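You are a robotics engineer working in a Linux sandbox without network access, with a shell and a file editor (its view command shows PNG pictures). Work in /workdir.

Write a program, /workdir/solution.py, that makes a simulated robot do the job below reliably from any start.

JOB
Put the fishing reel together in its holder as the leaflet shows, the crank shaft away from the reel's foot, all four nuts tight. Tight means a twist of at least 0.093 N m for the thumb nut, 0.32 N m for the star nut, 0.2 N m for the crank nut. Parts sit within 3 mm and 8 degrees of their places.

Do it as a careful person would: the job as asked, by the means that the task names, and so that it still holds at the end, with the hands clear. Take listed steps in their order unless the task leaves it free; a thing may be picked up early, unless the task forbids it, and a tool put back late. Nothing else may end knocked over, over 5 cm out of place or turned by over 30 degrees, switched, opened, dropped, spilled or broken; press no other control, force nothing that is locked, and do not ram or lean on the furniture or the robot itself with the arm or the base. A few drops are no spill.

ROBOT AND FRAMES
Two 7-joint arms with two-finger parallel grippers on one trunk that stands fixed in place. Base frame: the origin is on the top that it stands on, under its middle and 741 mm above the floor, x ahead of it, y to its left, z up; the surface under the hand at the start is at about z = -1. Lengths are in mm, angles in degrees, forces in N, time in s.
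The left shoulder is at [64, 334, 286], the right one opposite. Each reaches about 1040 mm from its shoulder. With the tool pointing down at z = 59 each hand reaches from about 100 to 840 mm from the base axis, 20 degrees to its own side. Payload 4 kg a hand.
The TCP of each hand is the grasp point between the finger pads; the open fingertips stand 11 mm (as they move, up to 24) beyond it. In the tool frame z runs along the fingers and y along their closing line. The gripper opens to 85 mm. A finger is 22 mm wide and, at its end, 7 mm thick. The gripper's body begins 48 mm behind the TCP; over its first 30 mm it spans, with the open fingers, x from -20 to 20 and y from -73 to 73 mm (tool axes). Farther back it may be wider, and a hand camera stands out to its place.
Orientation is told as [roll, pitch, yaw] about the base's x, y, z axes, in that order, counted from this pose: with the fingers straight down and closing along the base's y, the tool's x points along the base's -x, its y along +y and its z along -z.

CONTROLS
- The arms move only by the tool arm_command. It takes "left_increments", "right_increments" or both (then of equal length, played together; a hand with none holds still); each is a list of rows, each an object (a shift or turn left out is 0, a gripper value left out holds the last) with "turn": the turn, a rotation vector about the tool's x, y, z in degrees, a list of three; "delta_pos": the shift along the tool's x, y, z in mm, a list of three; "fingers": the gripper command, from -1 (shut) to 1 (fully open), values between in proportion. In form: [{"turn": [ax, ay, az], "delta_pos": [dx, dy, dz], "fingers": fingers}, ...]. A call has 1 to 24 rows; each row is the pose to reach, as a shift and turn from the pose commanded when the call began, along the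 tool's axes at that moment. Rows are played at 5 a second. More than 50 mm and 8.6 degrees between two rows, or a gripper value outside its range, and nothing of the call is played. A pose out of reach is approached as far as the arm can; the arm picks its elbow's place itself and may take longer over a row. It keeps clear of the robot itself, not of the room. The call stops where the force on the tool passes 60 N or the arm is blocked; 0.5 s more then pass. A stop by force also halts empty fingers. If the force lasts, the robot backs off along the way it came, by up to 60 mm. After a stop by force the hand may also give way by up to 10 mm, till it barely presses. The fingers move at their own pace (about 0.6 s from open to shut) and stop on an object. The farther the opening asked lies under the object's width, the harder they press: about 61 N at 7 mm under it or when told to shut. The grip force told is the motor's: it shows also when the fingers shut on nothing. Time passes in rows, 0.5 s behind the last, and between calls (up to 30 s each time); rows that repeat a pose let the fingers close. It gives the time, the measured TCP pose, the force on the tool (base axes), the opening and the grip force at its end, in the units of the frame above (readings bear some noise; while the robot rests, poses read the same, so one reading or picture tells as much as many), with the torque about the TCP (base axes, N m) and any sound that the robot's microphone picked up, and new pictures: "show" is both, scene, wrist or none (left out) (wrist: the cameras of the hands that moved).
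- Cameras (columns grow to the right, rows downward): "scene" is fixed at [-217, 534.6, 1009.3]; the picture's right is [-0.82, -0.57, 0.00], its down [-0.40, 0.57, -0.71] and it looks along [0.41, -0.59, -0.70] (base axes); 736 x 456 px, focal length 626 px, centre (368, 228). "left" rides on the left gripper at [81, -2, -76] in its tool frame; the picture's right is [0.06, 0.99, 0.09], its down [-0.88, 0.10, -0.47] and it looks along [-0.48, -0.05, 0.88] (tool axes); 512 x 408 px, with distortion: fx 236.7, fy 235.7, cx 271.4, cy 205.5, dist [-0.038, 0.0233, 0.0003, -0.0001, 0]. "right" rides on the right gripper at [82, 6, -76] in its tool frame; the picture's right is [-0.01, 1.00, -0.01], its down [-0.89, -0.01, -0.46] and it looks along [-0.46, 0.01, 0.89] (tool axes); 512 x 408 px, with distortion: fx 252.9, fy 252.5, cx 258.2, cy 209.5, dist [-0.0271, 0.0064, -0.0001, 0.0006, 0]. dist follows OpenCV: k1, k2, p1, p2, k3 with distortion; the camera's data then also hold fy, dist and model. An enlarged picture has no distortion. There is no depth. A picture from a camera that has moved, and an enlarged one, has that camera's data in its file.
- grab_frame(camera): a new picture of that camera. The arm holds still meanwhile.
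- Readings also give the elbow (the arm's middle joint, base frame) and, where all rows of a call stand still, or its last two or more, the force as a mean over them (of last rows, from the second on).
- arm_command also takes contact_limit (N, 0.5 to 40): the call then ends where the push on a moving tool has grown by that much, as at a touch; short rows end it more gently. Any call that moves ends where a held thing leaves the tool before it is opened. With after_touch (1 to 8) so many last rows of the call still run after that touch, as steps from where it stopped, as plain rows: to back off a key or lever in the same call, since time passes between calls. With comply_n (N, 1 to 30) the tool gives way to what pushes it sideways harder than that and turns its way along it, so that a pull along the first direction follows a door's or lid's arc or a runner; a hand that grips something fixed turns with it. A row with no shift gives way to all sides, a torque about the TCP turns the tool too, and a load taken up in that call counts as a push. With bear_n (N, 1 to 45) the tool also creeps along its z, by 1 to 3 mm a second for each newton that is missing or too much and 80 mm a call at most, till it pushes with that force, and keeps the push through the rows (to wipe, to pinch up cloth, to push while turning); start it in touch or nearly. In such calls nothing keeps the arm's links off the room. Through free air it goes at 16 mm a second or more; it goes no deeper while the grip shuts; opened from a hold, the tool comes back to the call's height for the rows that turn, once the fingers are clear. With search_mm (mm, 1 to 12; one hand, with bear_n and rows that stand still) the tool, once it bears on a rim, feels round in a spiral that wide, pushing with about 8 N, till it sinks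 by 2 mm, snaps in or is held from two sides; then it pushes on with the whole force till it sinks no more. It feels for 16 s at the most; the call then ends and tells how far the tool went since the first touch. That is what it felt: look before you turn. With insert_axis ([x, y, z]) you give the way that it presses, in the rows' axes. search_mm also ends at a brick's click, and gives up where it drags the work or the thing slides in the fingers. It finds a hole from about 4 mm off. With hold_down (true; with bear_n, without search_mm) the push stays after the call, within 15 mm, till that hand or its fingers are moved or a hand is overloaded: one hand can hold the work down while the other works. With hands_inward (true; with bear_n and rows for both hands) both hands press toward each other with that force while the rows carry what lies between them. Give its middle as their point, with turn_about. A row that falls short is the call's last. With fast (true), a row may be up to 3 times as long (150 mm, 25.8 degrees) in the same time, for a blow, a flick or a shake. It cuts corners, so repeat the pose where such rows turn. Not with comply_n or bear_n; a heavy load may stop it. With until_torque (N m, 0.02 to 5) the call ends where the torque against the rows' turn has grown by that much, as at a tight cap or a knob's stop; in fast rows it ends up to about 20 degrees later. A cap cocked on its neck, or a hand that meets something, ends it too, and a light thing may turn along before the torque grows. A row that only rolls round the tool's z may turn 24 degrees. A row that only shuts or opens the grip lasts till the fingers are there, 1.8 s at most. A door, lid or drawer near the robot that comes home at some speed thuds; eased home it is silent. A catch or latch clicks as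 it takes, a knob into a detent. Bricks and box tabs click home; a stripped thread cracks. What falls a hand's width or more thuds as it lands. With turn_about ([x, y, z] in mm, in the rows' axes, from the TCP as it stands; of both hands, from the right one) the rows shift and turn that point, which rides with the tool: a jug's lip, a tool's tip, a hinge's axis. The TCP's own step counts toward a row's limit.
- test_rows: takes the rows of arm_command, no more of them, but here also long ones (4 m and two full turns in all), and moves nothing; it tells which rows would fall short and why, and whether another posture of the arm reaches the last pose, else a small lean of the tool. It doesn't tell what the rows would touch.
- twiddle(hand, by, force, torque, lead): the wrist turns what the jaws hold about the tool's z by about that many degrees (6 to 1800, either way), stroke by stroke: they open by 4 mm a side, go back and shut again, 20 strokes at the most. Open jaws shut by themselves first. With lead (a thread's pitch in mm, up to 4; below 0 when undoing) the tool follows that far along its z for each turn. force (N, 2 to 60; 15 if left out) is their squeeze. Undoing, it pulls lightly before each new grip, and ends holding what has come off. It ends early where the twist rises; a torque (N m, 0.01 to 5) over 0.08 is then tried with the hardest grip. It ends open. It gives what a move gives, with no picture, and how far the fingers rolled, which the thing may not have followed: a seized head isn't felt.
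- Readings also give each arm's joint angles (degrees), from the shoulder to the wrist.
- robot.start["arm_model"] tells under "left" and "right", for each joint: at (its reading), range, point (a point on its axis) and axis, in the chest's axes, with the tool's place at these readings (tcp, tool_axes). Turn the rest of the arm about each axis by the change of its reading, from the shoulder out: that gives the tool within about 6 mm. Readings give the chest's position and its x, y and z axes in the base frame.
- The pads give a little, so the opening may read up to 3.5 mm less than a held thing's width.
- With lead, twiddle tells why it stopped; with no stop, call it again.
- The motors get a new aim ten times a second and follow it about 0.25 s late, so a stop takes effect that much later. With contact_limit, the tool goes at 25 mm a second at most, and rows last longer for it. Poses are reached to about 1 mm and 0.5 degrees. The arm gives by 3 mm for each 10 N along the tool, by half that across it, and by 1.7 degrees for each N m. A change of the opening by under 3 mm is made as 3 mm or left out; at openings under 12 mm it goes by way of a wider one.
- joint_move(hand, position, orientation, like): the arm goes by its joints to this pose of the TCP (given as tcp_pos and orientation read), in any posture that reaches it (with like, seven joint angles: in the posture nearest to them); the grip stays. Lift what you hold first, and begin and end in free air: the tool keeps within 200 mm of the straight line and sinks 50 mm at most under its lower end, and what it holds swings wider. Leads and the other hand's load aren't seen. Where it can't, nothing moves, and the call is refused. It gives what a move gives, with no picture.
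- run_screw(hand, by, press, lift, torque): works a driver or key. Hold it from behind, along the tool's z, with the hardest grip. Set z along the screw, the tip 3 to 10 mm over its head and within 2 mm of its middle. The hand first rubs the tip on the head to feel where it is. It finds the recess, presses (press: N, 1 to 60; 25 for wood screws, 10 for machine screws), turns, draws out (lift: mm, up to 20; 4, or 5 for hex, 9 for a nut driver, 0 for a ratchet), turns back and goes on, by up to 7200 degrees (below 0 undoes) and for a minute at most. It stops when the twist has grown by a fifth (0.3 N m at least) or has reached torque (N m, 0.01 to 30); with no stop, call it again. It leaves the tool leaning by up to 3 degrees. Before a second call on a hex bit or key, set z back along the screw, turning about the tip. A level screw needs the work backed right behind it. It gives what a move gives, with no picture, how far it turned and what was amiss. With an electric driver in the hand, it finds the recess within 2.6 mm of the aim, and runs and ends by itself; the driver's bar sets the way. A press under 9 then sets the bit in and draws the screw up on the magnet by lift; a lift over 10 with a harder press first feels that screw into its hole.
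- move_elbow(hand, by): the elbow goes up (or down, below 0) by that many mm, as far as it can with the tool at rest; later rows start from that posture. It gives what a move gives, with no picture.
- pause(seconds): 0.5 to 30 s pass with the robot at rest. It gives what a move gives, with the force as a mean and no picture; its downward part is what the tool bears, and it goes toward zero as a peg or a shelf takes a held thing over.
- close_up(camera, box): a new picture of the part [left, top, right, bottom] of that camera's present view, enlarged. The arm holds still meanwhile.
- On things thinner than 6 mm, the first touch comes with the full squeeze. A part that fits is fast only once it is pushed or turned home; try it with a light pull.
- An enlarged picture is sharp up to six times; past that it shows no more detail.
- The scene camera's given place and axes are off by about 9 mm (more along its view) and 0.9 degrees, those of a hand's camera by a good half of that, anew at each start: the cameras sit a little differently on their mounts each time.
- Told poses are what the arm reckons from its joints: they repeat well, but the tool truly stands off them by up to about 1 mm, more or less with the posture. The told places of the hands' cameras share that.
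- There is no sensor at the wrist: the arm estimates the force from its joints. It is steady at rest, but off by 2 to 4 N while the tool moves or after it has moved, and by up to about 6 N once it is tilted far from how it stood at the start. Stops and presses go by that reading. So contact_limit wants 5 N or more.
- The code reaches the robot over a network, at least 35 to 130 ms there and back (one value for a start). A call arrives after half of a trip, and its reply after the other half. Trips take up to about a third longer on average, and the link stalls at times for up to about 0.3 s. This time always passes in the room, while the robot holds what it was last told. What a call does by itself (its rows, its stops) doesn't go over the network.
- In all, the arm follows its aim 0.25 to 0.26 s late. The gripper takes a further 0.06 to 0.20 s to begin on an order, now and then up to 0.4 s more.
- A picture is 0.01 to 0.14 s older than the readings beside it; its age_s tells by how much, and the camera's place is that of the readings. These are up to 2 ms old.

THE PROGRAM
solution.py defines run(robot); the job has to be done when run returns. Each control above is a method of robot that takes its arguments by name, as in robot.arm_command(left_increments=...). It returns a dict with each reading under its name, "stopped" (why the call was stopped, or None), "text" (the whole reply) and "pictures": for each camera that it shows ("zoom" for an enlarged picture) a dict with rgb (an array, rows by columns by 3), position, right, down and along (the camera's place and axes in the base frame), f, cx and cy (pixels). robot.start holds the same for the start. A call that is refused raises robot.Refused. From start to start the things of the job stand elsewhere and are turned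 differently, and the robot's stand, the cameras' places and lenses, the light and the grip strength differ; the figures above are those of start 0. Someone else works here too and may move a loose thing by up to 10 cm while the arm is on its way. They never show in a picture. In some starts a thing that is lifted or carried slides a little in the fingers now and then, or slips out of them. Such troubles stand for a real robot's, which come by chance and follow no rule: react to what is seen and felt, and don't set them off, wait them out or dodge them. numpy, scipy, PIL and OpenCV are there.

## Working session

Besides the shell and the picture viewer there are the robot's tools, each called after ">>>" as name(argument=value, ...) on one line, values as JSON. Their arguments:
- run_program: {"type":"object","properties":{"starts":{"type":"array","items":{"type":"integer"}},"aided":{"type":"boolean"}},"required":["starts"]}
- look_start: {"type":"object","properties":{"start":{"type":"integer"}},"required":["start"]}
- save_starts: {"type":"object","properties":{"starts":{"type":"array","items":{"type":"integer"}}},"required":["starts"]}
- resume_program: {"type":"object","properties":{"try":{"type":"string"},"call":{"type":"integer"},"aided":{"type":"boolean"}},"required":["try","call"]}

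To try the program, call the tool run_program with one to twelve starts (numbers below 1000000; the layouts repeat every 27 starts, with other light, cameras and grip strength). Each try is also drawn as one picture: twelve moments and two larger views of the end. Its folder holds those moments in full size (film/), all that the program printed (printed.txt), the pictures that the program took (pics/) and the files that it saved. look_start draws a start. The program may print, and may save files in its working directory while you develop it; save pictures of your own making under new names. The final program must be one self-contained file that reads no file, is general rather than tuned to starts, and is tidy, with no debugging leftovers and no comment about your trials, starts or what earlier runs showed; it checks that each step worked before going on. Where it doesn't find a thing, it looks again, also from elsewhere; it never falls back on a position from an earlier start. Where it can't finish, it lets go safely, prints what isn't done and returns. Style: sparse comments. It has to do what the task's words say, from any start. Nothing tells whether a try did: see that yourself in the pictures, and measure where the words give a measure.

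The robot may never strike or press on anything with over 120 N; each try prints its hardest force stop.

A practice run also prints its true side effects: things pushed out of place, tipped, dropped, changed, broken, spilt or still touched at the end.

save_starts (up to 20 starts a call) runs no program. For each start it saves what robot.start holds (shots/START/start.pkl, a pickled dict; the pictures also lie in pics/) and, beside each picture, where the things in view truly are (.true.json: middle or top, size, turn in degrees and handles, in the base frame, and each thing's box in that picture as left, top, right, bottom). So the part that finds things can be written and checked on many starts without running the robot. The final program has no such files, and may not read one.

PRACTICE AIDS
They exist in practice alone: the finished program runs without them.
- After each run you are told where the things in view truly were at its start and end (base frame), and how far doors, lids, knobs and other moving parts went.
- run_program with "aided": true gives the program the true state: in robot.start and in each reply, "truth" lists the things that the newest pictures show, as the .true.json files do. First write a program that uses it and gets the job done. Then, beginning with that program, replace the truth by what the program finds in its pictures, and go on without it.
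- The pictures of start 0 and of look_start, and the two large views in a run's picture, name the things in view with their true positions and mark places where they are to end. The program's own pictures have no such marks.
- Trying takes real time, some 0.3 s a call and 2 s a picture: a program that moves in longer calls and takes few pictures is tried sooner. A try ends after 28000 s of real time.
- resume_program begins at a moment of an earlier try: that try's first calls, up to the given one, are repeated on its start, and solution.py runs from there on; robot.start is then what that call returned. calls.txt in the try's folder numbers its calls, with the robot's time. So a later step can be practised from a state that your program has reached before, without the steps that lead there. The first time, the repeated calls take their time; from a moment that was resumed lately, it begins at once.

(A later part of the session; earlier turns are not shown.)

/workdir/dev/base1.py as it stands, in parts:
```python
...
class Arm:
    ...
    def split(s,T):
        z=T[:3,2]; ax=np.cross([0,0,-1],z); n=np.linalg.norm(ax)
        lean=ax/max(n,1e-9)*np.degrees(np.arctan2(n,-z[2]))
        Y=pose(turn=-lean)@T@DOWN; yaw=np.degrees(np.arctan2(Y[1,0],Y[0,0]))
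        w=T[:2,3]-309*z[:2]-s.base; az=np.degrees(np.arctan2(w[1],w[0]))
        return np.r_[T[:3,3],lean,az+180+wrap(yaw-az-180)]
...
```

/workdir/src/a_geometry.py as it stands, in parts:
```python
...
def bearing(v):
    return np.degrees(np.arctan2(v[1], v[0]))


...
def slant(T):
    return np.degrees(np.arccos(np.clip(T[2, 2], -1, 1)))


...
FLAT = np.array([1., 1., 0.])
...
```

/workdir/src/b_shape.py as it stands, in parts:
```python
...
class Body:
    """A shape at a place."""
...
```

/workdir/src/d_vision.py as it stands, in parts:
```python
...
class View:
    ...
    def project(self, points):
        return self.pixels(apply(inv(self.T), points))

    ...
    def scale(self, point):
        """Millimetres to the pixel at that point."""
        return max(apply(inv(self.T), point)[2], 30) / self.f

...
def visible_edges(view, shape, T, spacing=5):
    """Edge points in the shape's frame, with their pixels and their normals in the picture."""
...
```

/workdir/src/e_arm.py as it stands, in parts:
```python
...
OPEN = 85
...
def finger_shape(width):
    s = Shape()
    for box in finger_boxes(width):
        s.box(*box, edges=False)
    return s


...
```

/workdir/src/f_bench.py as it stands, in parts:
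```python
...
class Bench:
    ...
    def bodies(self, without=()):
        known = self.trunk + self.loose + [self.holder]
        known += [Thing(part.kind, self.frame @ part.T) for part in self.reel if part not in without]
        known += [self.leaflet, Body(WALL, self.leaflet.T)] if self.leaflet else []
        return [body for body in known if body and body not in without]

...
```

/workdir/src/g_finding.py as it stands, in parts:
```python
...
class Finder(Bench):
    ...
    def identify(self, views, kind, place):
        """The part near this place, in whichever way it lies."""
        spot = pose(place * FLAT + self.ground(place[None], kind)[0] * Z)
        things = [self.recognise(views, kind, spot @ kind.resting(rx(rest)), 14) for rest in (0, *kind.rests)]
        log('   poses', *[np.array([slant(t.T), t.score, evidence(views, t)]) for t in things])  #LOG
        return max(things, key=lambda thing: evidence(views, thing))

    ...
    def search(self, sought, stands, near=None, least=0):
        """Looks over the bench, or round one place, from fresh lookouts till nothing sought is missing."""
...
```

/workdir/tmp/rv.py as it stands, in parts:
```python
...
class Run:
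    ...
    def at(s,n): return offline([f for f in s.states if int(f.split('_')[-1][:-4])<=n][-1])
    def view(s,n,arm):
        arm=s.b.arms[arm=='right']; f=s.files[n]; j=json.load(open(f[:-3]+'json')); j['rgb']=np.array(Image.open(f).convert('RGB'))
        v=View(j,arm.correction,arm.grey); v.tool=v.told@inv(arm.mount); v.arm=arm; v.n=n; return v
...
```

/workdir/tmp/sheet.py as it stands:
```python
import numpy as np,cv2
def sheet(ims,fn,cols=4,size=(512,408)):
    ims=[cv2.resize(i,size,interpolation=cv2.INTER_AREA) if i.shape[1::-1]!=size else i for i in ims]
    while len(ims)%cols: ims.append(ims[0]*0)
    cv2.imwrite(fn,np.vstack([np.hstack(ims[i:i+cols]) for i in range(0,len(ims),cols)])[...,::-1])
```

```bash
cd /workdir/tmp; cat > ly.py <<'EOF'
from rv import *
from sheet import sheet
CASES=[('026_start37',686,'small gear',(381,-364)),('026_start37',1125,'small gear',(381,-364)),('026_start37',1405,'small gear',(289,-124)),('026_start37',1869,'small gear',(289,-124)),
('033_start169',763,'small gear',(140,-225.6)),('033_start169',1386,'small gear',(140,-225.6)),('033_start169',1467,'small gear',(138.3,-104.3)),
('026_start63',989,'thumb nut',(559.4,-67.4)),('032_start114',812,'thumb nut',(279.2,-109.4)),('039_start203',849,'thumb nut',(168.5,-115)),('039_start203',892,'thumb nut',(168.5,-115)),
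('051_start222',839,'thumb nut',(337.2,-93.2)),('051_start222',955,'thumb nut',(190.5,-72.6)),('051_start222',1455,'thumb nut',(190.5,-72.6)),('051_start222',1585,'thumb nut',(190.5,-72.6)),('051_start222',1865,'thumb nut',(190.5,-72.6)),
('030_start139',1421,'crank nut',(193,96)),('030_start70',1232,'crank nut',(296.4,-157.7)),('032_start126',1570,'crank nut',(369,-7.8)),('051_start220',1547,'crank nut',(470.5,-194.7))]
def arm_at(R,c):
    name=None
    for l in R.lines:
        if l.startswith('[') and int(l[1:].split()[0])<c:
            m=re.search(r' (?:hop|stand|plan) (left|right) ',l); name=m[1] if m else name
    return name
def study_views(run,n,kind):
    R=Run(run); b=R.at(n); b.loose=[t for t in b.loose if t.kind is not kind]
    views=[R.view(c,arm_at(R,c)) for c in [c for c in R.calls if c<=n][-3:]]
    for v in views: v.screens=[Body(finger_shape(OPEN),v.tool)]+b.bodies()
    return R,b,views
def drawn(view,thing,zoom=None):
    k=1.5
    im=cv2.resize((255*(view.rgb/255.)**.8).astype('u1'),None,fx=k,fy=k,interpolation=cv2.INTER_CUBIC)
    if thing is not None:
        for u,v in visible_edges(view,thing.shape,thing.T,7)[1]:
            cv2.circle(im,(int(((u+.5)*k-.5)*16),int(((v+.5)*k-.5)*16)),16,(255,0,0),-1,cv2.LINE_AA,4)
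    if zoom is not None:
        c=(view.project(zoom)+.5)*k; r=22/view.scale(zoom)*k
        im=cv2.getRectSubPix(im,(int(2*r),int(2*r)),tuple(map(float,c)))
    return im
if __name__=='__main__':
    import sys
    ims=[]
    for run,n,k,p in CASES:
        if sys.argv[1:] and not re.search(sys.argv[1],k): continue
        kind=KINDS[k]; R,b,views=study_views(run,n,kind); place=np.r_[p,b.table+8]
        t0=time.process_time(); t=b.identify(views,kind,place)
        print(run,n,k,'slant %.0f score %.2f'%(slant(t.T),t.score),(t.middle-place).round(1),'axis %.0f'%(bearing(t.T[:,2])%(180 if kind.reversible else 360)),'scale',np.array([v.scale(place) for v in views]),'%.1fs'%(time.process_time()-t0))
        ims+=[drawn(v,t,place) for v in views]
    sheet(ims,'s.png',6,(260,260))
EOF
python3 ly.py thumb
```

```text
   poses [0.08 0.14 1.  ] [89.87  0.42  2.78]
026_start63 989 thumb nut slant 90 score 0.42 [ 0.  -0.   1.2] axis 155 scale [0.21 0.22 0.21] 1.5s
   poses [0.16 0.15 1.06] [89.89  0.38  2.55]
032_start114 812 thumb nut slant 90 score 0.38 [-0.   0.7  1. ] axis 84 scale [0.19 0.22 0.2 ] 1.4s
   poses [0.09 0.17 1.19] [90.08  0.34  2.26]
039_start203 849 thumb nut slant 90 score 0.34 [ 0.  -0.   0.6] axis 119 scale [0.18 0.23 0.19] 1.7s
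   poses [0.1  0.19 1.28] [90.09  0.36  2.48]
039_start203 892 thumb nut slant 90 score 0.36 [0.1 0.2 1.3] axis 119 scale [0.17 0.2  0.2 ] 1.7s
   poses [0.04 0.15 1.07] [89.91  0.36  2.44]
051_start222 839 thumb nut slant 90 score 0.36 [0.  0.  1.2] axis 69 scale [0.18 0.19 0.2 ] 1.7s
   poses [0.05 0.15 1.07] [90.02  0.32  2.15]
051_start222 955 thumb nut slant 90 score 0.32 [0.3 0.1 0.5] axis 180 scale [0.2  0.18 0.2 ] 1.7s
   poses [0.04 0.11 0.76] [89.94  0.39  2.69]
051_start222 1455 thumb nut slant 90 score 0.39 [-1.1 -1.4  0.7] axis 179 scale [0.2  0.25 0.28] 1.6s
   poses [0.17 0.15 1.06] [90.03  0.38  2.58]
051_start222 1585 thumb nut slant 90 score 0.38 [0.1 0.2 0.9] axis 179 scale [0.17 0.2  0.21] 1.6s
   poses [0.04 0.15 1.07] [90.16  0.4   2.71]
051_start222 1865 thumb nut slant 90 score 0.40 [0.  0.  0.5] axis 179 scale [0.17 0.2  0.21] 1.6s
```

View /workdir/tmp/s.png

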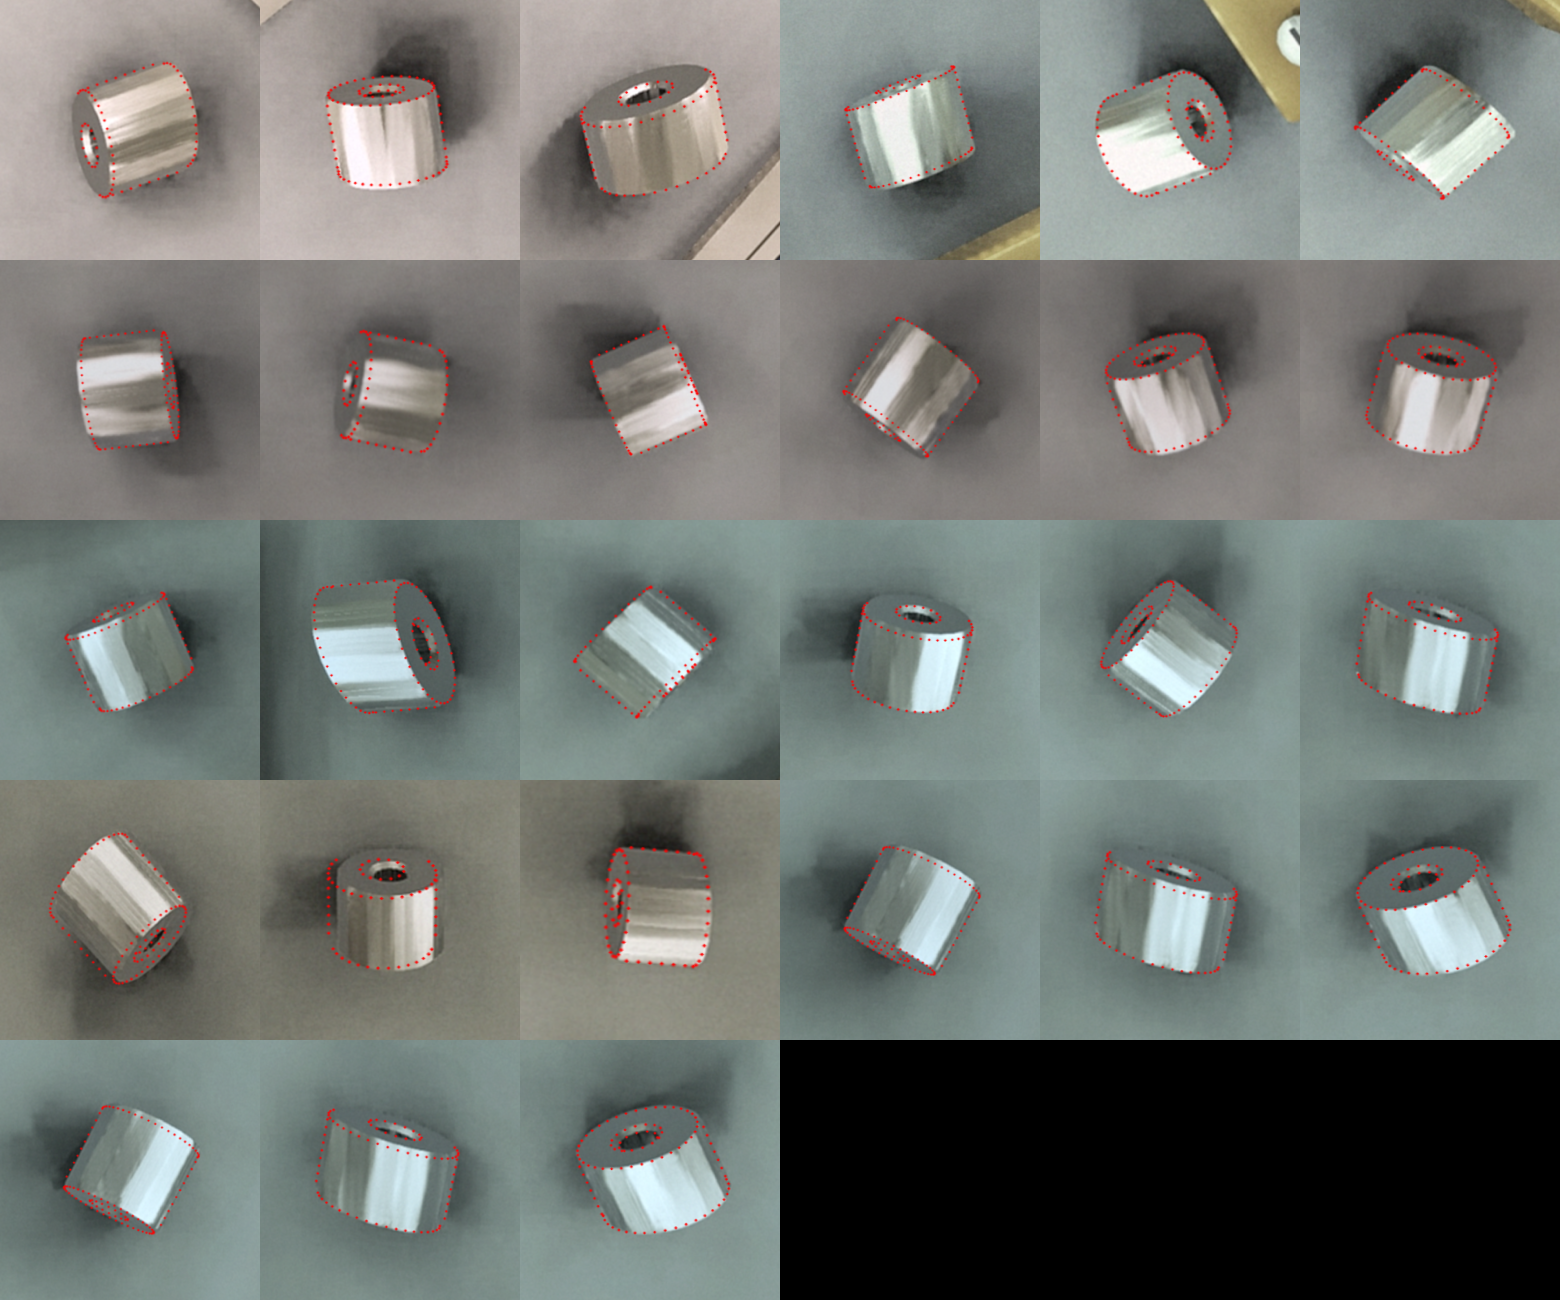

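```bash
cd /workdir/tmp; cat > ly2.py <<'EOF'
from ly import *
import sys
builtins.log=lambda *a:None
FALSE=[('051_start222',1328,'thumb nut',(598.6,-714)),('051_start222',1736,'thumb nut',(597.3,-717.5)),('051_start222',2113,'thumb nut',(597,-717.5)),('051_start222',2483,'thumb nut',(421,-281)),('051_start222',1171,'thumb nut',(421,-285)),('026_start39',1163,'thumb nut',(307,297)),
('026_start37',532,'small gear',(302.8,-206)),('026_start37',1712,'small gear',(426.6,6.2)),('033_start169',1236,'small gear',(435,-58)),('026_start39',2648,'crank nut',(105,-376))]
def trial(pat,label=''):
    rng=np.random.default_rng(0)
    for case in CASES+FALSE:
        run,n,k,p=case
        if not re.search(pat,k): continue
        kind=KINDS[k]; R,b,views=study_views(run,n,kind); place=np.r_[p,b.table+8]; res=[]
        t0=time.process_time()
        for i in range(5):
            t=b.identify(views,kind,place+rng.normal(0,2.5,3)*FLAT); res.append(t)
        best=max(res,key=scoring)
        print('F' if case in FALSE else ' ',run,n,k,' '.join('%.2f@%3.0f/%2.0f'%(t.score,bearing(t.T[:,2])%(180 if kind.reversible else 360),slant(t.T)) for t in res),(best.middle-place).round(1),'%.1fs'%((time.process_time()-t0)/5),flush=True)
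if __name__=='__main__':
    if sys.argv[2:]:
        exec(sys.argv[2])
    trial(sys.argv[1])
EOF
(python3 ly2.py thumb > a.txt &  python3 ly2.py thumb "THUMB_NUT.shape.ribbed(9,1,13,12)" > b.txt; wait); cat a.txt; echo; cat b.txt
```

```text
  026_start63 989 thumb nut 0.42@155/90 0.42@155/90 0.42@155/90 0.42@155/90 0.42@155/90 [ 0.  -0.   1.1] 1.5s
  032_start114 812 thumb nut 0.39@ 83/90 0.38@ 84/90 0.38@ 84/90 0.39@ 83/90 0.39@ 83/90 [-0.   0.   1.6] 1.5s
  039_start203 849 thumb nut 0.34@119/90 0.34@119/90 0.34@119/90 0.28@119/90 0.29@123/90 [ 0.  -0.   0.6] 1.7s
  039_start203 892 thumb nut 0.36@119/90 0.36@119/90 0.36@119/90 0.36@119/90 0.20@ 31/90 [0.1 0.2 1.3] 1.7s
  051_start222 839 thumb nut 0.36@ 69/90 0.36@ 69/90 0.36@ 69/90 0.36@ 69/90 0.36@ 69/90 [0.  0.  1.2] 1.8s
  051_start222 955 thumb nut 0.32@180/90 0.24@ 90/90 0.25@ 95/90 0.32@180/90 0.34@180/90 [0.3 0.1 0.6] 1.7s
  051_start222 1455 thumb nut 0.19@ 89/90 0.34@179/90 0.39@179/90 0.19@ 90/90 0.19@ 90/90 [-0.8 -1.3  0.6] 1.7s
  051_start222 1585 thumb nut 0.38@179/90 0.38@179/90 0.31@180/90 0.17@ 83/90 0.18@ 90/90 [0.1 0.2 0.9] 1.7s
  051_start222 1865 thumb nut 0.40@179/90 0.31@179/90 0.40@179/90 0.40@179/90 0.40@179/90 [0.  0.  0.5] 1.7s
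F 051_start222 1328 thumb nut 0.10@ 93/90 0.10@ 93/90 0.10@ 93/90 0.10@ 93/90 0.10@ 93/90 [-0.1  0.1  1.5] 1.5s
F 051_start222 1736 thumb nut 0.05@ 79/90 0.17@ 75/90 0.06@ 78/90 0.04@  9/ 0 0.17@ 75/90 [-0.  -0.   9.3] 1.5s
F 051_start222 2113 thumb nut 0.19@ 74/90 0.15@ 74/90 0.19@ 74/90 0.06@ 79/90 0.06@ 79/90 [-0.4  0.  10. ] 1.5s
F 051_start222 2483 thumb nut 0.08@157/ 0 0.07@ 88/90 0.08@ 93/90 0.07@ 89/90 0.08@158/ 0 [-0.1 -5.3 15.1] 1.9s
F 051_start222 1171 thumb nut 0.09@164/ 0 0.11@ 90/90 0.11@157/ 0 0.09@175/ 0 0.11@168/ 0 [-4.9 -0.6 16.5] 1.8s
F 026_start39 1163 thumb nut 0.08@164/90 0.04@111/ 0 0.09@ 87/90 0.08@159/90 0.11@ 87/90 [ 0.5  0.2 16.3] 1.7s

  026_start63 989 thumb nut 0.40@155/90 0.40@155/90 0.40@155/90 0.40@155/90 0.40@155/90 [-0.1 -0.1  1.3] 1.6s
  032_start114 812 thumb nut 0.33@ 83/90 0.32@ 84/90 0.32@ 84/90 0.33@ 83/90 0.33@ 83/90 [0.  0.  1.6] 1.6s
  039_start203 849 thumb nut 0.32@119/90 0.31@122/90 0.32@119/90 0.31@122/90 0.31@122/90 [-0.1 -0.1  0.5] 1.8s
  039_start203 892 thumb nut 0.32@119/90 0.41@119/90 0.41@119/90 0.32@119/90 0.41@119/90 [0.2 0.2 1.4] 1.8s
  051_start222 839 thumb nut 0.33@ 68/90 0.33@ 68/90 0.33@ 68/90 0.33@ 68/90 0.33@ 68/90 [0.  0.  1.1] 2.1s
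  051_start222 955 thumb nut 0.32@180/90 0.32@180/90 0.31@179/90 0.31@179/90 0.32@180/90 [0.3 0.1 0.7] 1.9s
  051_start222 1455 thumb nut 0.34@  0/90 0.33@179/90 0.37@179/90 0.31@176/90 0.33@179/90 [-0.8 -1.2  0.4] 1.7s
  051_start222 1585 thumb nut 0.35@179/90 0.35@179/90 0.30@180/90 0.30@180/90 0.35@179/90 [0.1 0.1 1. ] 1.8s
  051_start222 1865 thumb nut 0.37@179/90 0.31@179/90 0.37@179/90 0.37@179/90 0.37@179/90 [0.  0.1 0.6] 1.8s
F 051_start222 1328 thumb nut 0.09@ 93/90 0.09@ 93/90 0.09@ 93/90 0.09@ 93/90 0.09@ 93/90 [2.9 0.3 1.5] 1.7s
F 051_start222 1736 thumb nut 0.11@ 74/90 0.10@ 74/90 0.10@ 75/90 0.10@ 75/90 0.11@ 74/90 [ 1.6 -0.5 -0.8] 1.7s
F 051_start222 2113 thumb nut 0.13@ 75/90 0.09@ 74/90 0.08@ 75/90 0.10@ 74/90 0.10@ 74/90 [-0.1 -0.   9.6] 1.7s
F 051_start222 2483 thumb nut 0.08@157/ 0 0.05@111/ 0 0.05@ 92/90 0.05@ 90/90 0.08@158/ 0 [-0.1 -5.3 15.1] 2.1s
F 051_start222 1171 thumb nut 0.08@ 90/90 0.08@ 90/90 0.11@157/ 0 0.08@ 90/90 0.11@168/ 0 [ 0.4 -0.2 15.1] 1.9s
F 026_start39 1163 thumb nut 0.05@ 87/90 0.06@ 91/90 0.08@ 93/90 0.07@ 86/90 0.06@ 93/90 [-0.9 -3.3 15.2] 1.9s
```

```bash
cd /workdir; for d in runs/0{25,26,27,28,30,31,32,33,35,36,39,41,42,43,44,51}_*; do grep -E "studied" $d/log.txt 2>/dev/null | sed "s|^|$(basename $d) |" ; done | python3 -c "
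import sys,re
for l in sys.stdin:
    s=float(re.search(r'-> \S+ (\S+)',l)[1])
    if .18<s<.43: print(l.rstrip()[:170])
"; cd tmp; (python3 ly2.py "small" > a.txt &  python3 ly2.py "crank" > b.txt; wait); cat a.txt; echo; cat b.txt
```

```text
026_start35 [232 274]   studied pillar 18.41 0.43 -> 115.87 0.38 [542.43 -91.14  13.67] | true [-91.4 133.1   0.3] yaw 0 tilt 0
026_start37 [686 758]   studied small gear 90.08 0.32 -> 89.98 0.34 [ 381.02 -363.37    4.07] | true [-0.  -0.6  1.9] yaw 0 tilt 90
026_start37 [1125 1120]   studied small gear 101.15 0.35 -> 90.03 0.36 [ 381.25 -363.85    5.56] | true [-0.2 -0.1  0.4] yaw -1 tilt 90
026_start37 [1712 1637]   studied small gear 89.99 0.37 -> 89.97 0.19 [426.62   6.19  21.52] | true [-137.6 -130.2  -15.5] yaw 13 tilt 90
026_start37 [1869 1764]   studied small gear 89.92 0.37 -> 90.06 0.39 [ 289.87 -124.      4.89] | true [-0.9  0.   1.1] yaw -0 tilt 90
026_start39 [1113 1504]   studied thumb nut 45.3 0.36 -> 0.15 0.25 [373.24 224.52  94.03] | true [ 48.8 -42.5 -80. ] yaw 0 tilt 180
026_start39 [2229 2985]   studied crank nut 0.07 0.41 -> 0.08 0.33 [371.09 226.18  96.31] | true [-3606.1 -2874.2  -835.3] yaw 0 tilt 90
026_start39 [2495 3249]   studied crank nut 0.07 0.37 -> 0.04 0.2 [371.64 226.66  96.04] | true [-3606.6 -2874.7  -835. ] yaw 0 tilt 90
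026_start39 [2807 3579]   studied crank nut 0.03 0.36 -> 0.14 0.36 [371.21 226.42  96.58] | true [-3606.2 -2874.4  -835.6] yaw 0 tilt 90
026_start42 [488 478]   studied pillar 20.59 0.41 -> 0.09 0.39 [ 298.69 -293.52   53.5 ] | true [-0.7 -0.5  0.5] yaw -0 tilt 0
026_start42 [2820 3680]   studied crank 92.31 0.46 -> 98.61 0.3 [ 281.83 -485.44    5.7 ] | true [-0.8  0.4  0.3] yaw -0 tilt 91
026_start42 [3219 4028]   studied crank 92.77 0.49 -> 99.54 0.24 [ 356.6  -634.02    6.13] | true [-0.6  1.  -0.1] yaw 1 tilt 91
026_start42 [3670 4398]   studied crank 91.43 0.35 -> 100.19 0.23 [ 355.68 -628.5     8.83] | true [ 0.3 -4.5 -2.8] yaw -0 tilt 91
026_start42 [3950 4619]   studied crank 99.94 0.37 -> 98.63 0.29 [ 356.93 -633.13    5.82] | true [-0.9  0.1  0.2] yaw -0 tilt 91
026_start42 [5014 5668]   studied crank nut 0.04 0.45 -> 0.06 0.29 [ 297.19 -330.82  102.45] | true [-201.2  -44.2  -94.5] yaw 0 tilt 120
026_start42 [5210 5904]   studied crank nut 41.84 0.45 -> 0.06 0.24 [  96.7  -375.74    6.22] | true [-0.7  0.7  1.8] yaw 0 tilt 120
026_start42 [5349 6051]   studied crank nut 47.64 0.44 -> 0.02 0.2 [  95.89 -375.      5.85] | true [ 0.1 -0.   2.2] yaw 0 tilt 120
026_start42 [5572 6286]   studied crank nut 45.79 0.41 -> 0.13 0.21 [  96.36 -376.04    7.79] | true [-0.4  1.   0.2] yaw 0 tilt 120
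026_start42 [5701 6410]   studied crank nut 42.77 0.44 -> 0.08 0.24 [  96.72 -375.67    6.15] | true [-0.7  0.7  1.9] yaw 0 tilt 120
026_start63 [989 1390]   studied thumb nut 90.0 0.51 -> 89.87 0.42 [559.41 -67.41   1.22] | true [ 0.6  0.4 -0.2] yaw 0 tilt 90
030_start70 [2034 2611]   studied crank nut 43.41 0.38 -> 0.1 0.21 [ 317.57 -309.39   96.04] | true [ 378.4 -219.6  -97. ] yaw 0 tilt 0
032_start114 [812 1017]   studied thumb nut 90.04 0.38 -> 90.11 0.39 [ 279.19 -109.35    5.32] | true [ 0.8 -0.6 -0.3] yaw -0 tilt 90
032_start114 [1223 1620]   studied crank 91.58 0.44 -> 91.23 0.39 [ 244.09 -346.03    4.85] | true [-0.1 -1.   0.2] yaw 0 tilt 91
033_start163 [777 1058]   studied thumb nut 0.09 0.43 -> 0.08 0.42 [373.31   7.91   4.22] | true [ 0.7  0.1 -0.2] yaw 0 tilt 0
033_start169 [763 1014]   studied small gear 90.0 0.4 -> 90.03 0.31 [ 139.8  -225.61   -3.93] | true [  7.2 -95.4   0.9] yaw -3 tilt 0
033_start169 [1467 1616]   studied small gear 89.94 0.42 -> 90.01 0.36 [ 138.28 -104.33   -3.29] | true [   8.7 -216.7    0.3] yaw 5 tilt 0
033_start183 [708 1019]   studied star nut 179.91 0.57 -> 179.54 0.42 [ 111.69 -153.19    4.7 ] | true [0.3 0.2 1.3] yaw 0 tilt 0
036_start192 [669 859]   studied gear cover 5.68 0.42 -> 0.13 0.19 [369.11 -43.43 104.13]
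036_start196 [609 768]   studied small gear 0.03 0.45 -> 0.08 0.41 [ 146.27 -321.84   -3.61]
036_start196 [622 800]   studied small gear 0.08 0.41 -> 0.1 0.38 [ 147.65 -321.64   -4.43]
036_start196 [648 860]   studied small gear 0.1 0.6 -> 0.05 0.39 [ 147.83 -321.83   -4.25]
039_start201 [1280 1791]   studied crank 91.6 0.48 -> 91.49 0.4 [ 376.76 -103.96   -0.21]
039_start203 [849 1139]   studied thumb nut 90.07 0.43 -> 90.08 0.34 [ 168.5  -115.04   -0.5 ]
039_start203 [892 1181]   studied thumb nut 89.98 0.37 -> 90.09 0.36 [ 168.64 -114.83    0.18]
051_start222 [839 1091]   studied thumb nut 90.01 0.33 -> 89.91 0.36 [337.24 -93.19   4.73]
051_start222 [955 1210]   studied thumb nut 90.07 0.36 -> 89.86 0.26 [190.69 -72.53   4.13]
051_start222 [1455 1662]   studied thumb nut 90.02 0.48 -> 89.96 0.19 [189.54 -73.08   3.45]
051_start222 [1865 2017]   studied thumb nut 90.08 0.46 -> 90.15 0.4 [190.5  -72.56   4.08]
051_start222 [2113 2238]   studied thumb nut 89.98 0.34 -> 89.94 0.19 [ 596.64 -717.47   13.55]
051_start222 [3196 3132]   studied thumb nut 89.98 0.36 -> 89.96 0.19 [ 597.27 -717.94   12.21]
  026_start37 686 small gear 0.44@122/90 0.47@122/90 0.44@122/90 0.44@122/90 0.44@122/90 [-0.3  0.5 -2.6] 1.1s
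  026_start37 1125 small gear 0.45@123/90 0.45@123/90 0.45@123/90 0.45@123/90 0.45@123/90 [ 0.3  0.  -1.9] 1.0s
  026_start37 1405 small gear 0.44@175/90 0.44@175/90 0.44@175/90 0.41@175/90 0.44@175/90 [-0.5 -0.4 -1.7] 0.9s
  026_start37 1869 small gear 0.44@175/90 0.44@175/90 0.44@175/90 0.44@175/90 0.44@175/90 [ 0.9 -0.1 -2.2] 0.8s
  033_start169 763 small gear 0.31@159/90 0.11@164/90 0.20@165/99 0.32@159/90 0.31@159/90 [-0.2 -0.  -2.1] 1.5s
  033_start169 1386 small gear 0.46@160/90 0.49@160/90 0.49@160/90 0.49@160/90 0.49@160/90 [-0.  -0.1 -1.6] 1.1s
  033_start169 1467 small gear 0.36@180/90 0.43@  0/90 0.36@  1/90 0.42@  1/90 0.36@180/90 [-0.   0.5 -1.6] 1.1s
F 026_start37 532 small gear 0.06@ 88/90 0.06@ 91/90 0.06@ 93/90 0.06@ 90/90 0.04@ 93/90 [-2.4  1.5 11.6] 1.8s
F 026_start37 1712 small gear 0.07@ 92/90 0.07@ 92/90 0.09@ 90/90 0.10@ 91/90 0.10@ 91/90 [ 1.   0.3 14.9] 2.0s
F 033_start169 1236 small gear 0.00@  0/ 0 0.01@ 91/90 0.02@  1/ 0 0.07@135/90 0.01@ 88/90 [-13.6  11.   11.8] 1.9s

  030_start139 1421 crank nut 0.45@ 62/90 0.45@ 62/90 0.45@ 62/90 0.45@ 62/90 0.45@ 62/90 [-0.   0.   2.1] 2.2s
  030_start70 1232 crank nut 0.50@147/90 0.49@147/90 0.49@147/90 0.50@147/90 0.50@147/90 [0.  0.1 2.6] 2.2s
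  032_start126 1570 crank nut 0.46@239/90 0.47@239/90 0.47@239/90 0.47@239/90 0.47@239/90 [-0.   0.1  2.5] 2.4s
  051_start220 1547 crank nut 0.49@269/90 0.49@269/90 0.49@269/90 0.49@269/90 0.49@269/90 [ 0.  -0.   2.3] 2.3s
F 026_start39 2648 crank nut 0.00@  0/ 0 0.09@268/90 0.00@  0/ 0 0.13@270/50 0.00@  0/ 0 [ 1.7  4.7 12.4] 3.0s
```

```bash
cd /workdir; sed -n 1,60p src/e_arm.py; cat src/f_bench.py; cat tmp/t85.py
```

```text
from d_vision import *  #DEV


# ---------------------------------------------------------------- the arms

UPPER_ARM, FOREARM, HAND = 421, 314, 309
OPEN = 85
STROKE = 120
MARGIN = 0.035
GRIPPER = Shape().box(-58, 108, -75, 75, -165, 24)


class Trouble(Exception):
    """A step did not work."""


def tip(width):
    """How far the fingertips stand beyond the TCP at this opening."""
    return np.sqrt(57.15 ** 2 - (width / 2 - 5.5) ** 2) - 32.9


def finger_boxes(width):
    end, near = tip(width), width / 2
    finger = ((11, 0, 6.6, -37.4, 0), (8, 6, 14, -45, -6), (19, 0, 31, -60, -39), (19, 0, min(44, 73 - near), -72, -55))
    return [(-x, x, *sorted((side * (near + y0), side * (near + y1))), end + z0, end + z1)
            for x, y0, y1, z0, z1 in finger for side in (1, -1)] + [(-20, 20, -73, 73, -100, -48)]


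@lru_cache(maxsize=64)
def finger_shape(width):
    s = Shape()
    for box in finger_boxes(width):
        s.box(*box, edges=False)
    return s


@lru_cache(maxsize=64)
def hand_balls(width):
    """The hand as balls in the tool's frame."""
    balls = [(0, 0, z, 40) for z in range(-135, -HAND, -35)] + [(0, 0, -HAND, 50)]
    for box in finger_boxes(width) + [(-56, -30, -17, 17, -121, -77), (33, 78, -46, 46, -164, -139)]:
        spans = np.reshape(box, (3, 2))
        r = np.diff(spans).min() / 2
        inner = [np.linspace(a + r, b - r, int((b - a - 2 * r) / (1.7 * r) + 1.9)) for a, b in spans]
        balls += [*product(*inner, [r]), *product(*spans, [0])]
    return np.array(balls)


def link(a, b, radius):
    return Body(Shape().solid(radius, -radius, norm(b - a) + radius), pose(a, swing(Z, unit(b - a + 0.01))))


def between(A, B, step):
    """The way from A to B, in rows that the arm takes."""
    move = change(A, B)
    rolls = norm(move[:3]) + norm(np.cross(move[3:], A[:3, 2])) < 1e-4
    count = int(max(norm(move[:3]) / step, norm(move[3:]) / (23.8 if rolls else 8.4))) + 1
    return [nudge(A, move * k / count) for k in range(1, count)] + [B]


from e_arm import *  #DEV


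# ---------------------------------------------------------------- moving about the bench

LOOKOUT, PARKED = 370, 410
MAST = Shape().solid(56, -15, 50).solid(44, 50, 92).box(-118, 70, -28, 28, 88, 112).solid(20, 100, 1200, (-8, 0))
COLUMN = Shape().solid(50.5, -300, 60).box(-52, 52, -52, 52, -300, -282)
SHOULDER = Shape().solid(60, -45, 100)
WALL = Shape().box(-1200, 1200, 110, 1500, 0, 1200)
OVER_REEL = Shape().solid(64, -140, 0)


class Bench:
    """What is known to stand on the bench, and safe ways for the arms among it."""

    def __init__(self, robot):
        self.robot = robot
        self.arms = [Arm(robot, "left"), Arm(robot, "right")]
        self.table = -4
        self.trunk = [Body(MAST, np.eye(4))] + [Body(COLUMN, pose(arm.shoulder)) for arm in self.arms]
        self.holder = self.leaflet = self.frame = None
        self.reel, self.loose, self.cartons = [], [], []
        self.cruise = LOOKOUT - 25

    def other(self, arm):
        return self.arms[arm is self.arms[0]]

    @property
    def reel_top(self):
        return max(part.T[2, 3] + part.kind.height for part in self.reel)

    def on_reel(self, thing):
        return norm((thing.middle - self.frame[:3, 3]) * FLAT) < 62

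    def bodies(self, without=()):
        known = self.trunk + self.loose + [self.holder]
        known += [Thing(part.kind, self.frame @ part.T) for part in self.reel if part not in without]
        known += [self.leaflet, Body(WALL, self.leaflet.T)] if self.leaflet else []
        return [body for body in known if body and body not in without]

    def obstacles(self, without=()):
        return self.bodies(without) + self.cartons

    def look(self, arm, point, radius, without=()):
        view = arm.look(point, radius)
        view.screens += self.bodies(without) + self.other(arm).links()
        return view

    def route(self, arm, goal, width):
        """A way to the goal that keeps well clear of everything, and the share of clearance that it lacks.
        A part is carried low over the bench for as much of the way as there is room."""
        a, b = arm.coordinates(arm.aim), arm.coordinates(goal)
        bodies = self.obstacles() + self.other(arm).links()
        bodies += [Body(OVER_REEL, self.frame @ up(self.reel_top))] if self.reel else []
        ends = [arm.balls([arm.aim], arm.width, arm.load), arm.balls([goal], width, arm.load)]
        wanted = np.minimum(gaps(np.vstack(ends), bodies) - 2, 20)
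        hang = max(c[2] - (balls[:, 2] - balls[:, 3]).min() for c, balls in zip((a, b), ends))
        low = self.table + self.cruise + hang
        level = max(a[2], b[2], low)

        def way(stops, floor=level):
            stops[:, 2] = stops[:, 2].clip(floor, max(level, 420))
            poses = arm.path([a, *stops, b], 30 if arm.load else 42) or [goal]
            balls = np.vstack([arm.balls(poses[:2], arm.width, arm.load), arm.balls(poses[1:] or poses, width, arm.load)])
            lack = (wanted - gaps(balls, bodies, 25)) / np.maximum(wanted, 3)
            strain = max(map(arm.strain, poses)) - max(1.03, arm.strain(arm.aim))
            return norm(lack.clip(0)) + (0.5 + strain) * (strain > 0), poses, stops

        best = (np.inf,)
        for share, rise in sorted(product((0.8, 0.6, 0.4, 0.2, 0), (0, 15, 45)), key=lambda p: p[1] - 60 * p[0]):
            if best[0] > 0.15 and arm.load and a[2] < low + rise < b[2] - 30:
                beside = np.r_[a[:2] + share * (b - a)[:2], b[2:]]
                stops = np.array([a, beside, beside, b])
                stops[:2, 2] = low + rise
                best = min(best, way(stops, low), key=first)
        for (radius, lean), rise in product(((0, 1), (300, 1), (250, 0), (190, 0)), (0, 35, 70, 120, 190, 290)):
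            if best[0] > 0.15:
                stops = np.array([a, a, b, b])
                stops[:, 2] = level + rise
                stops[1:3, 1] = radius or stops[1:3, 1]
                stops[1:3, 3:6] *= lean
                best = min(best, way(stops), key=first)
        for shake in np.random.default_rng(0).normal(size=(120, 4, 7)) * [3, 20, 20, 3, 3, 0, 12]:
            if best[0] > 0.15:
                best = min(best, way(best[2] + shake), key=first)
        return best[:2]

    def follow(self, arm, poses, width):
        """Goes along a way. Its ends and stretches near the robot itself are played as rows,
        the rest as moves of the joints, which keep the elbow up."""
        if len(poses) > 6:
            robot = self.trunk + self.other(arm).links()
            if not arm.play(poses[:2]):
                return False
            arm.straighten()
            poses = poses[2:]
            while len(poses) > 2 and not arm.stopped:
                hop = arm.hop(poses[:-2])
                poses = poses[len(hop):]
                free = gaps(arm.balls([arm.aim] + hop, OPEN, arm.load), robot).min() > 20
                if not (free and arm.reach(hop[-1], arm.posture(hop[-1])) or arm.play(hop)):
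                    return False
            if arm.stopped:
                return False
        return arm.play(poses, width)

    def travel(self, arm, goal, width=None):
        for _ in range(3):
            if width is not None and width < arm.width - 5:
                arm.grip(width)
            lack, poses = self.route(arm, goal, arm.width if width is None else width)
            if lack > .15: log('  tight route', arm.name, lack, arm.coordinates(arm.aim), arm.coordinates(goal))  #LOG
            if lack > 0.75:
                raise Trouble("no free way for the %s arm" % arm.name)
            if self.follow(arm, poses, width) and arm.line(goal, width=width, rest=True):
                return
            if arm.stopped:
                break
        raise Trouble("the %s arm was held up on its way" % arm.name)

    def park(self, arm, goal):
        """Keeps this arm folded up, away from the reel and from the other arm on its way to the goal."""
        def nearness(T):
            distances = np.minimum(norm([(T - goal)[:2, 3], (T - self.frame)[:2, 3]], axis=1), (300, 450))
            return -distances @ (1, 0.5) - 4 * gaps(balls, arm.links(T), 90).min()

        def cost(T):
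            return nearness(T) + abs(arm.coordinates(T)[:2] - (now[0], 0)) @ (0.25, 0.4) + 60 * (T[0, 3] < 0)

        other, now = self.other(arm), arm.coordinates(arm.aim)
        balls = other.balls([other.aim, goal @ up(80), *(goal @ rz(turn) for turn in range(0, 360, 90))], OPEN)
        bodies = self.obstacles() + other.links()
        spots = [arm.placed([arm.side * azimuth, radius, PARKED, 0, 0, 0, 0])
                 for azimuth, radius in product(range(-150, 151, 15), (235, 365))]
        for T in sorted(spots, key=cost):
            if abs(now[2] - PARKED) < 5 and nearness(arm.aim) < nearness(T) + 50:
                return
            if gaps(arm.balls([T], OPEN), bodies).min() > 30 and self.route(arm, T, OPEN)[0] < 0.6:
                return self.travel(arm, T, OPEN)

    def send(self, arm, goal, width=None):
        """Makes room for the arm and takes it to the goal."""
        self.park(self.other(arm), goal)
        self.travel(arm, goal, width)
"""parts pushed against holder/block: t85.py seed n [kind]"""
from td import *
def wall_case(n,i,rest,seed):
    b,st,t=case(n,i,rest,seed); b.loose.remove(t); rng=np.random.default_rng(seed); kind=st.kind
    def free(t):
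        pts=np.vstack([apply(t.T,t.shape.skin),t.middle])+.3*Z
        return gaps(np.c_[pts,np.zeros(len(pts))],b.obstacles()).min()>0.2
    for _ in range(100):
        goal=([b.holder]*2+b.known(BLOCK))[rng.integers(2+len(b.known(BLOCK)))].T[:3,3]*FLAT+b.table*Z
        d=heading(rng.uniform(0,360)); R=rz(rng.uniform(0,360))@kind.resting(rx(rest))
        t=Thing(kind,pose(goal+170*d)@R,.6)
        if not free(t): continue
        for r in np.arange(170,0,-1):
            u=Thing(kind,pose(goal+r*d)@R,.6)
            if not free(u): break
            t=u
        b.loose.append(t); return b,st,t
if __name__=='__main__':
    seed=int(sys.argv[1]); rng=np.random.default_rng(seed)
    for i,st in enumerate(STEPS):
        if i in (0,1,9) or len(sys.argv)>3 and not re.search(sys.argv[3],st.kind.name): continue
        for rest in (0,*st.kind.rests):
            res=[]; t0=time.time()
            for j in range(int(sys.argv[2])):
                n=int(rng.integers(27)); sd=int(rng.integers(1000))
                if not world(n): continue
                b,st,t=wall_case(n,i,rest,sd)
                try: g=b.plan(st); res.append('E' if isinstance(g,EndGrasp) else 'c' if g.thing is not t else 'r' if g.seat is None else 'd')
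                except Trouble as e: res.append('[F%d,%d,%d,%d]'%(n,i,rest,sd))
            print(st.kind.name,rest,' '.join(res),round(time.time()-t0),'s',flush=True)
```

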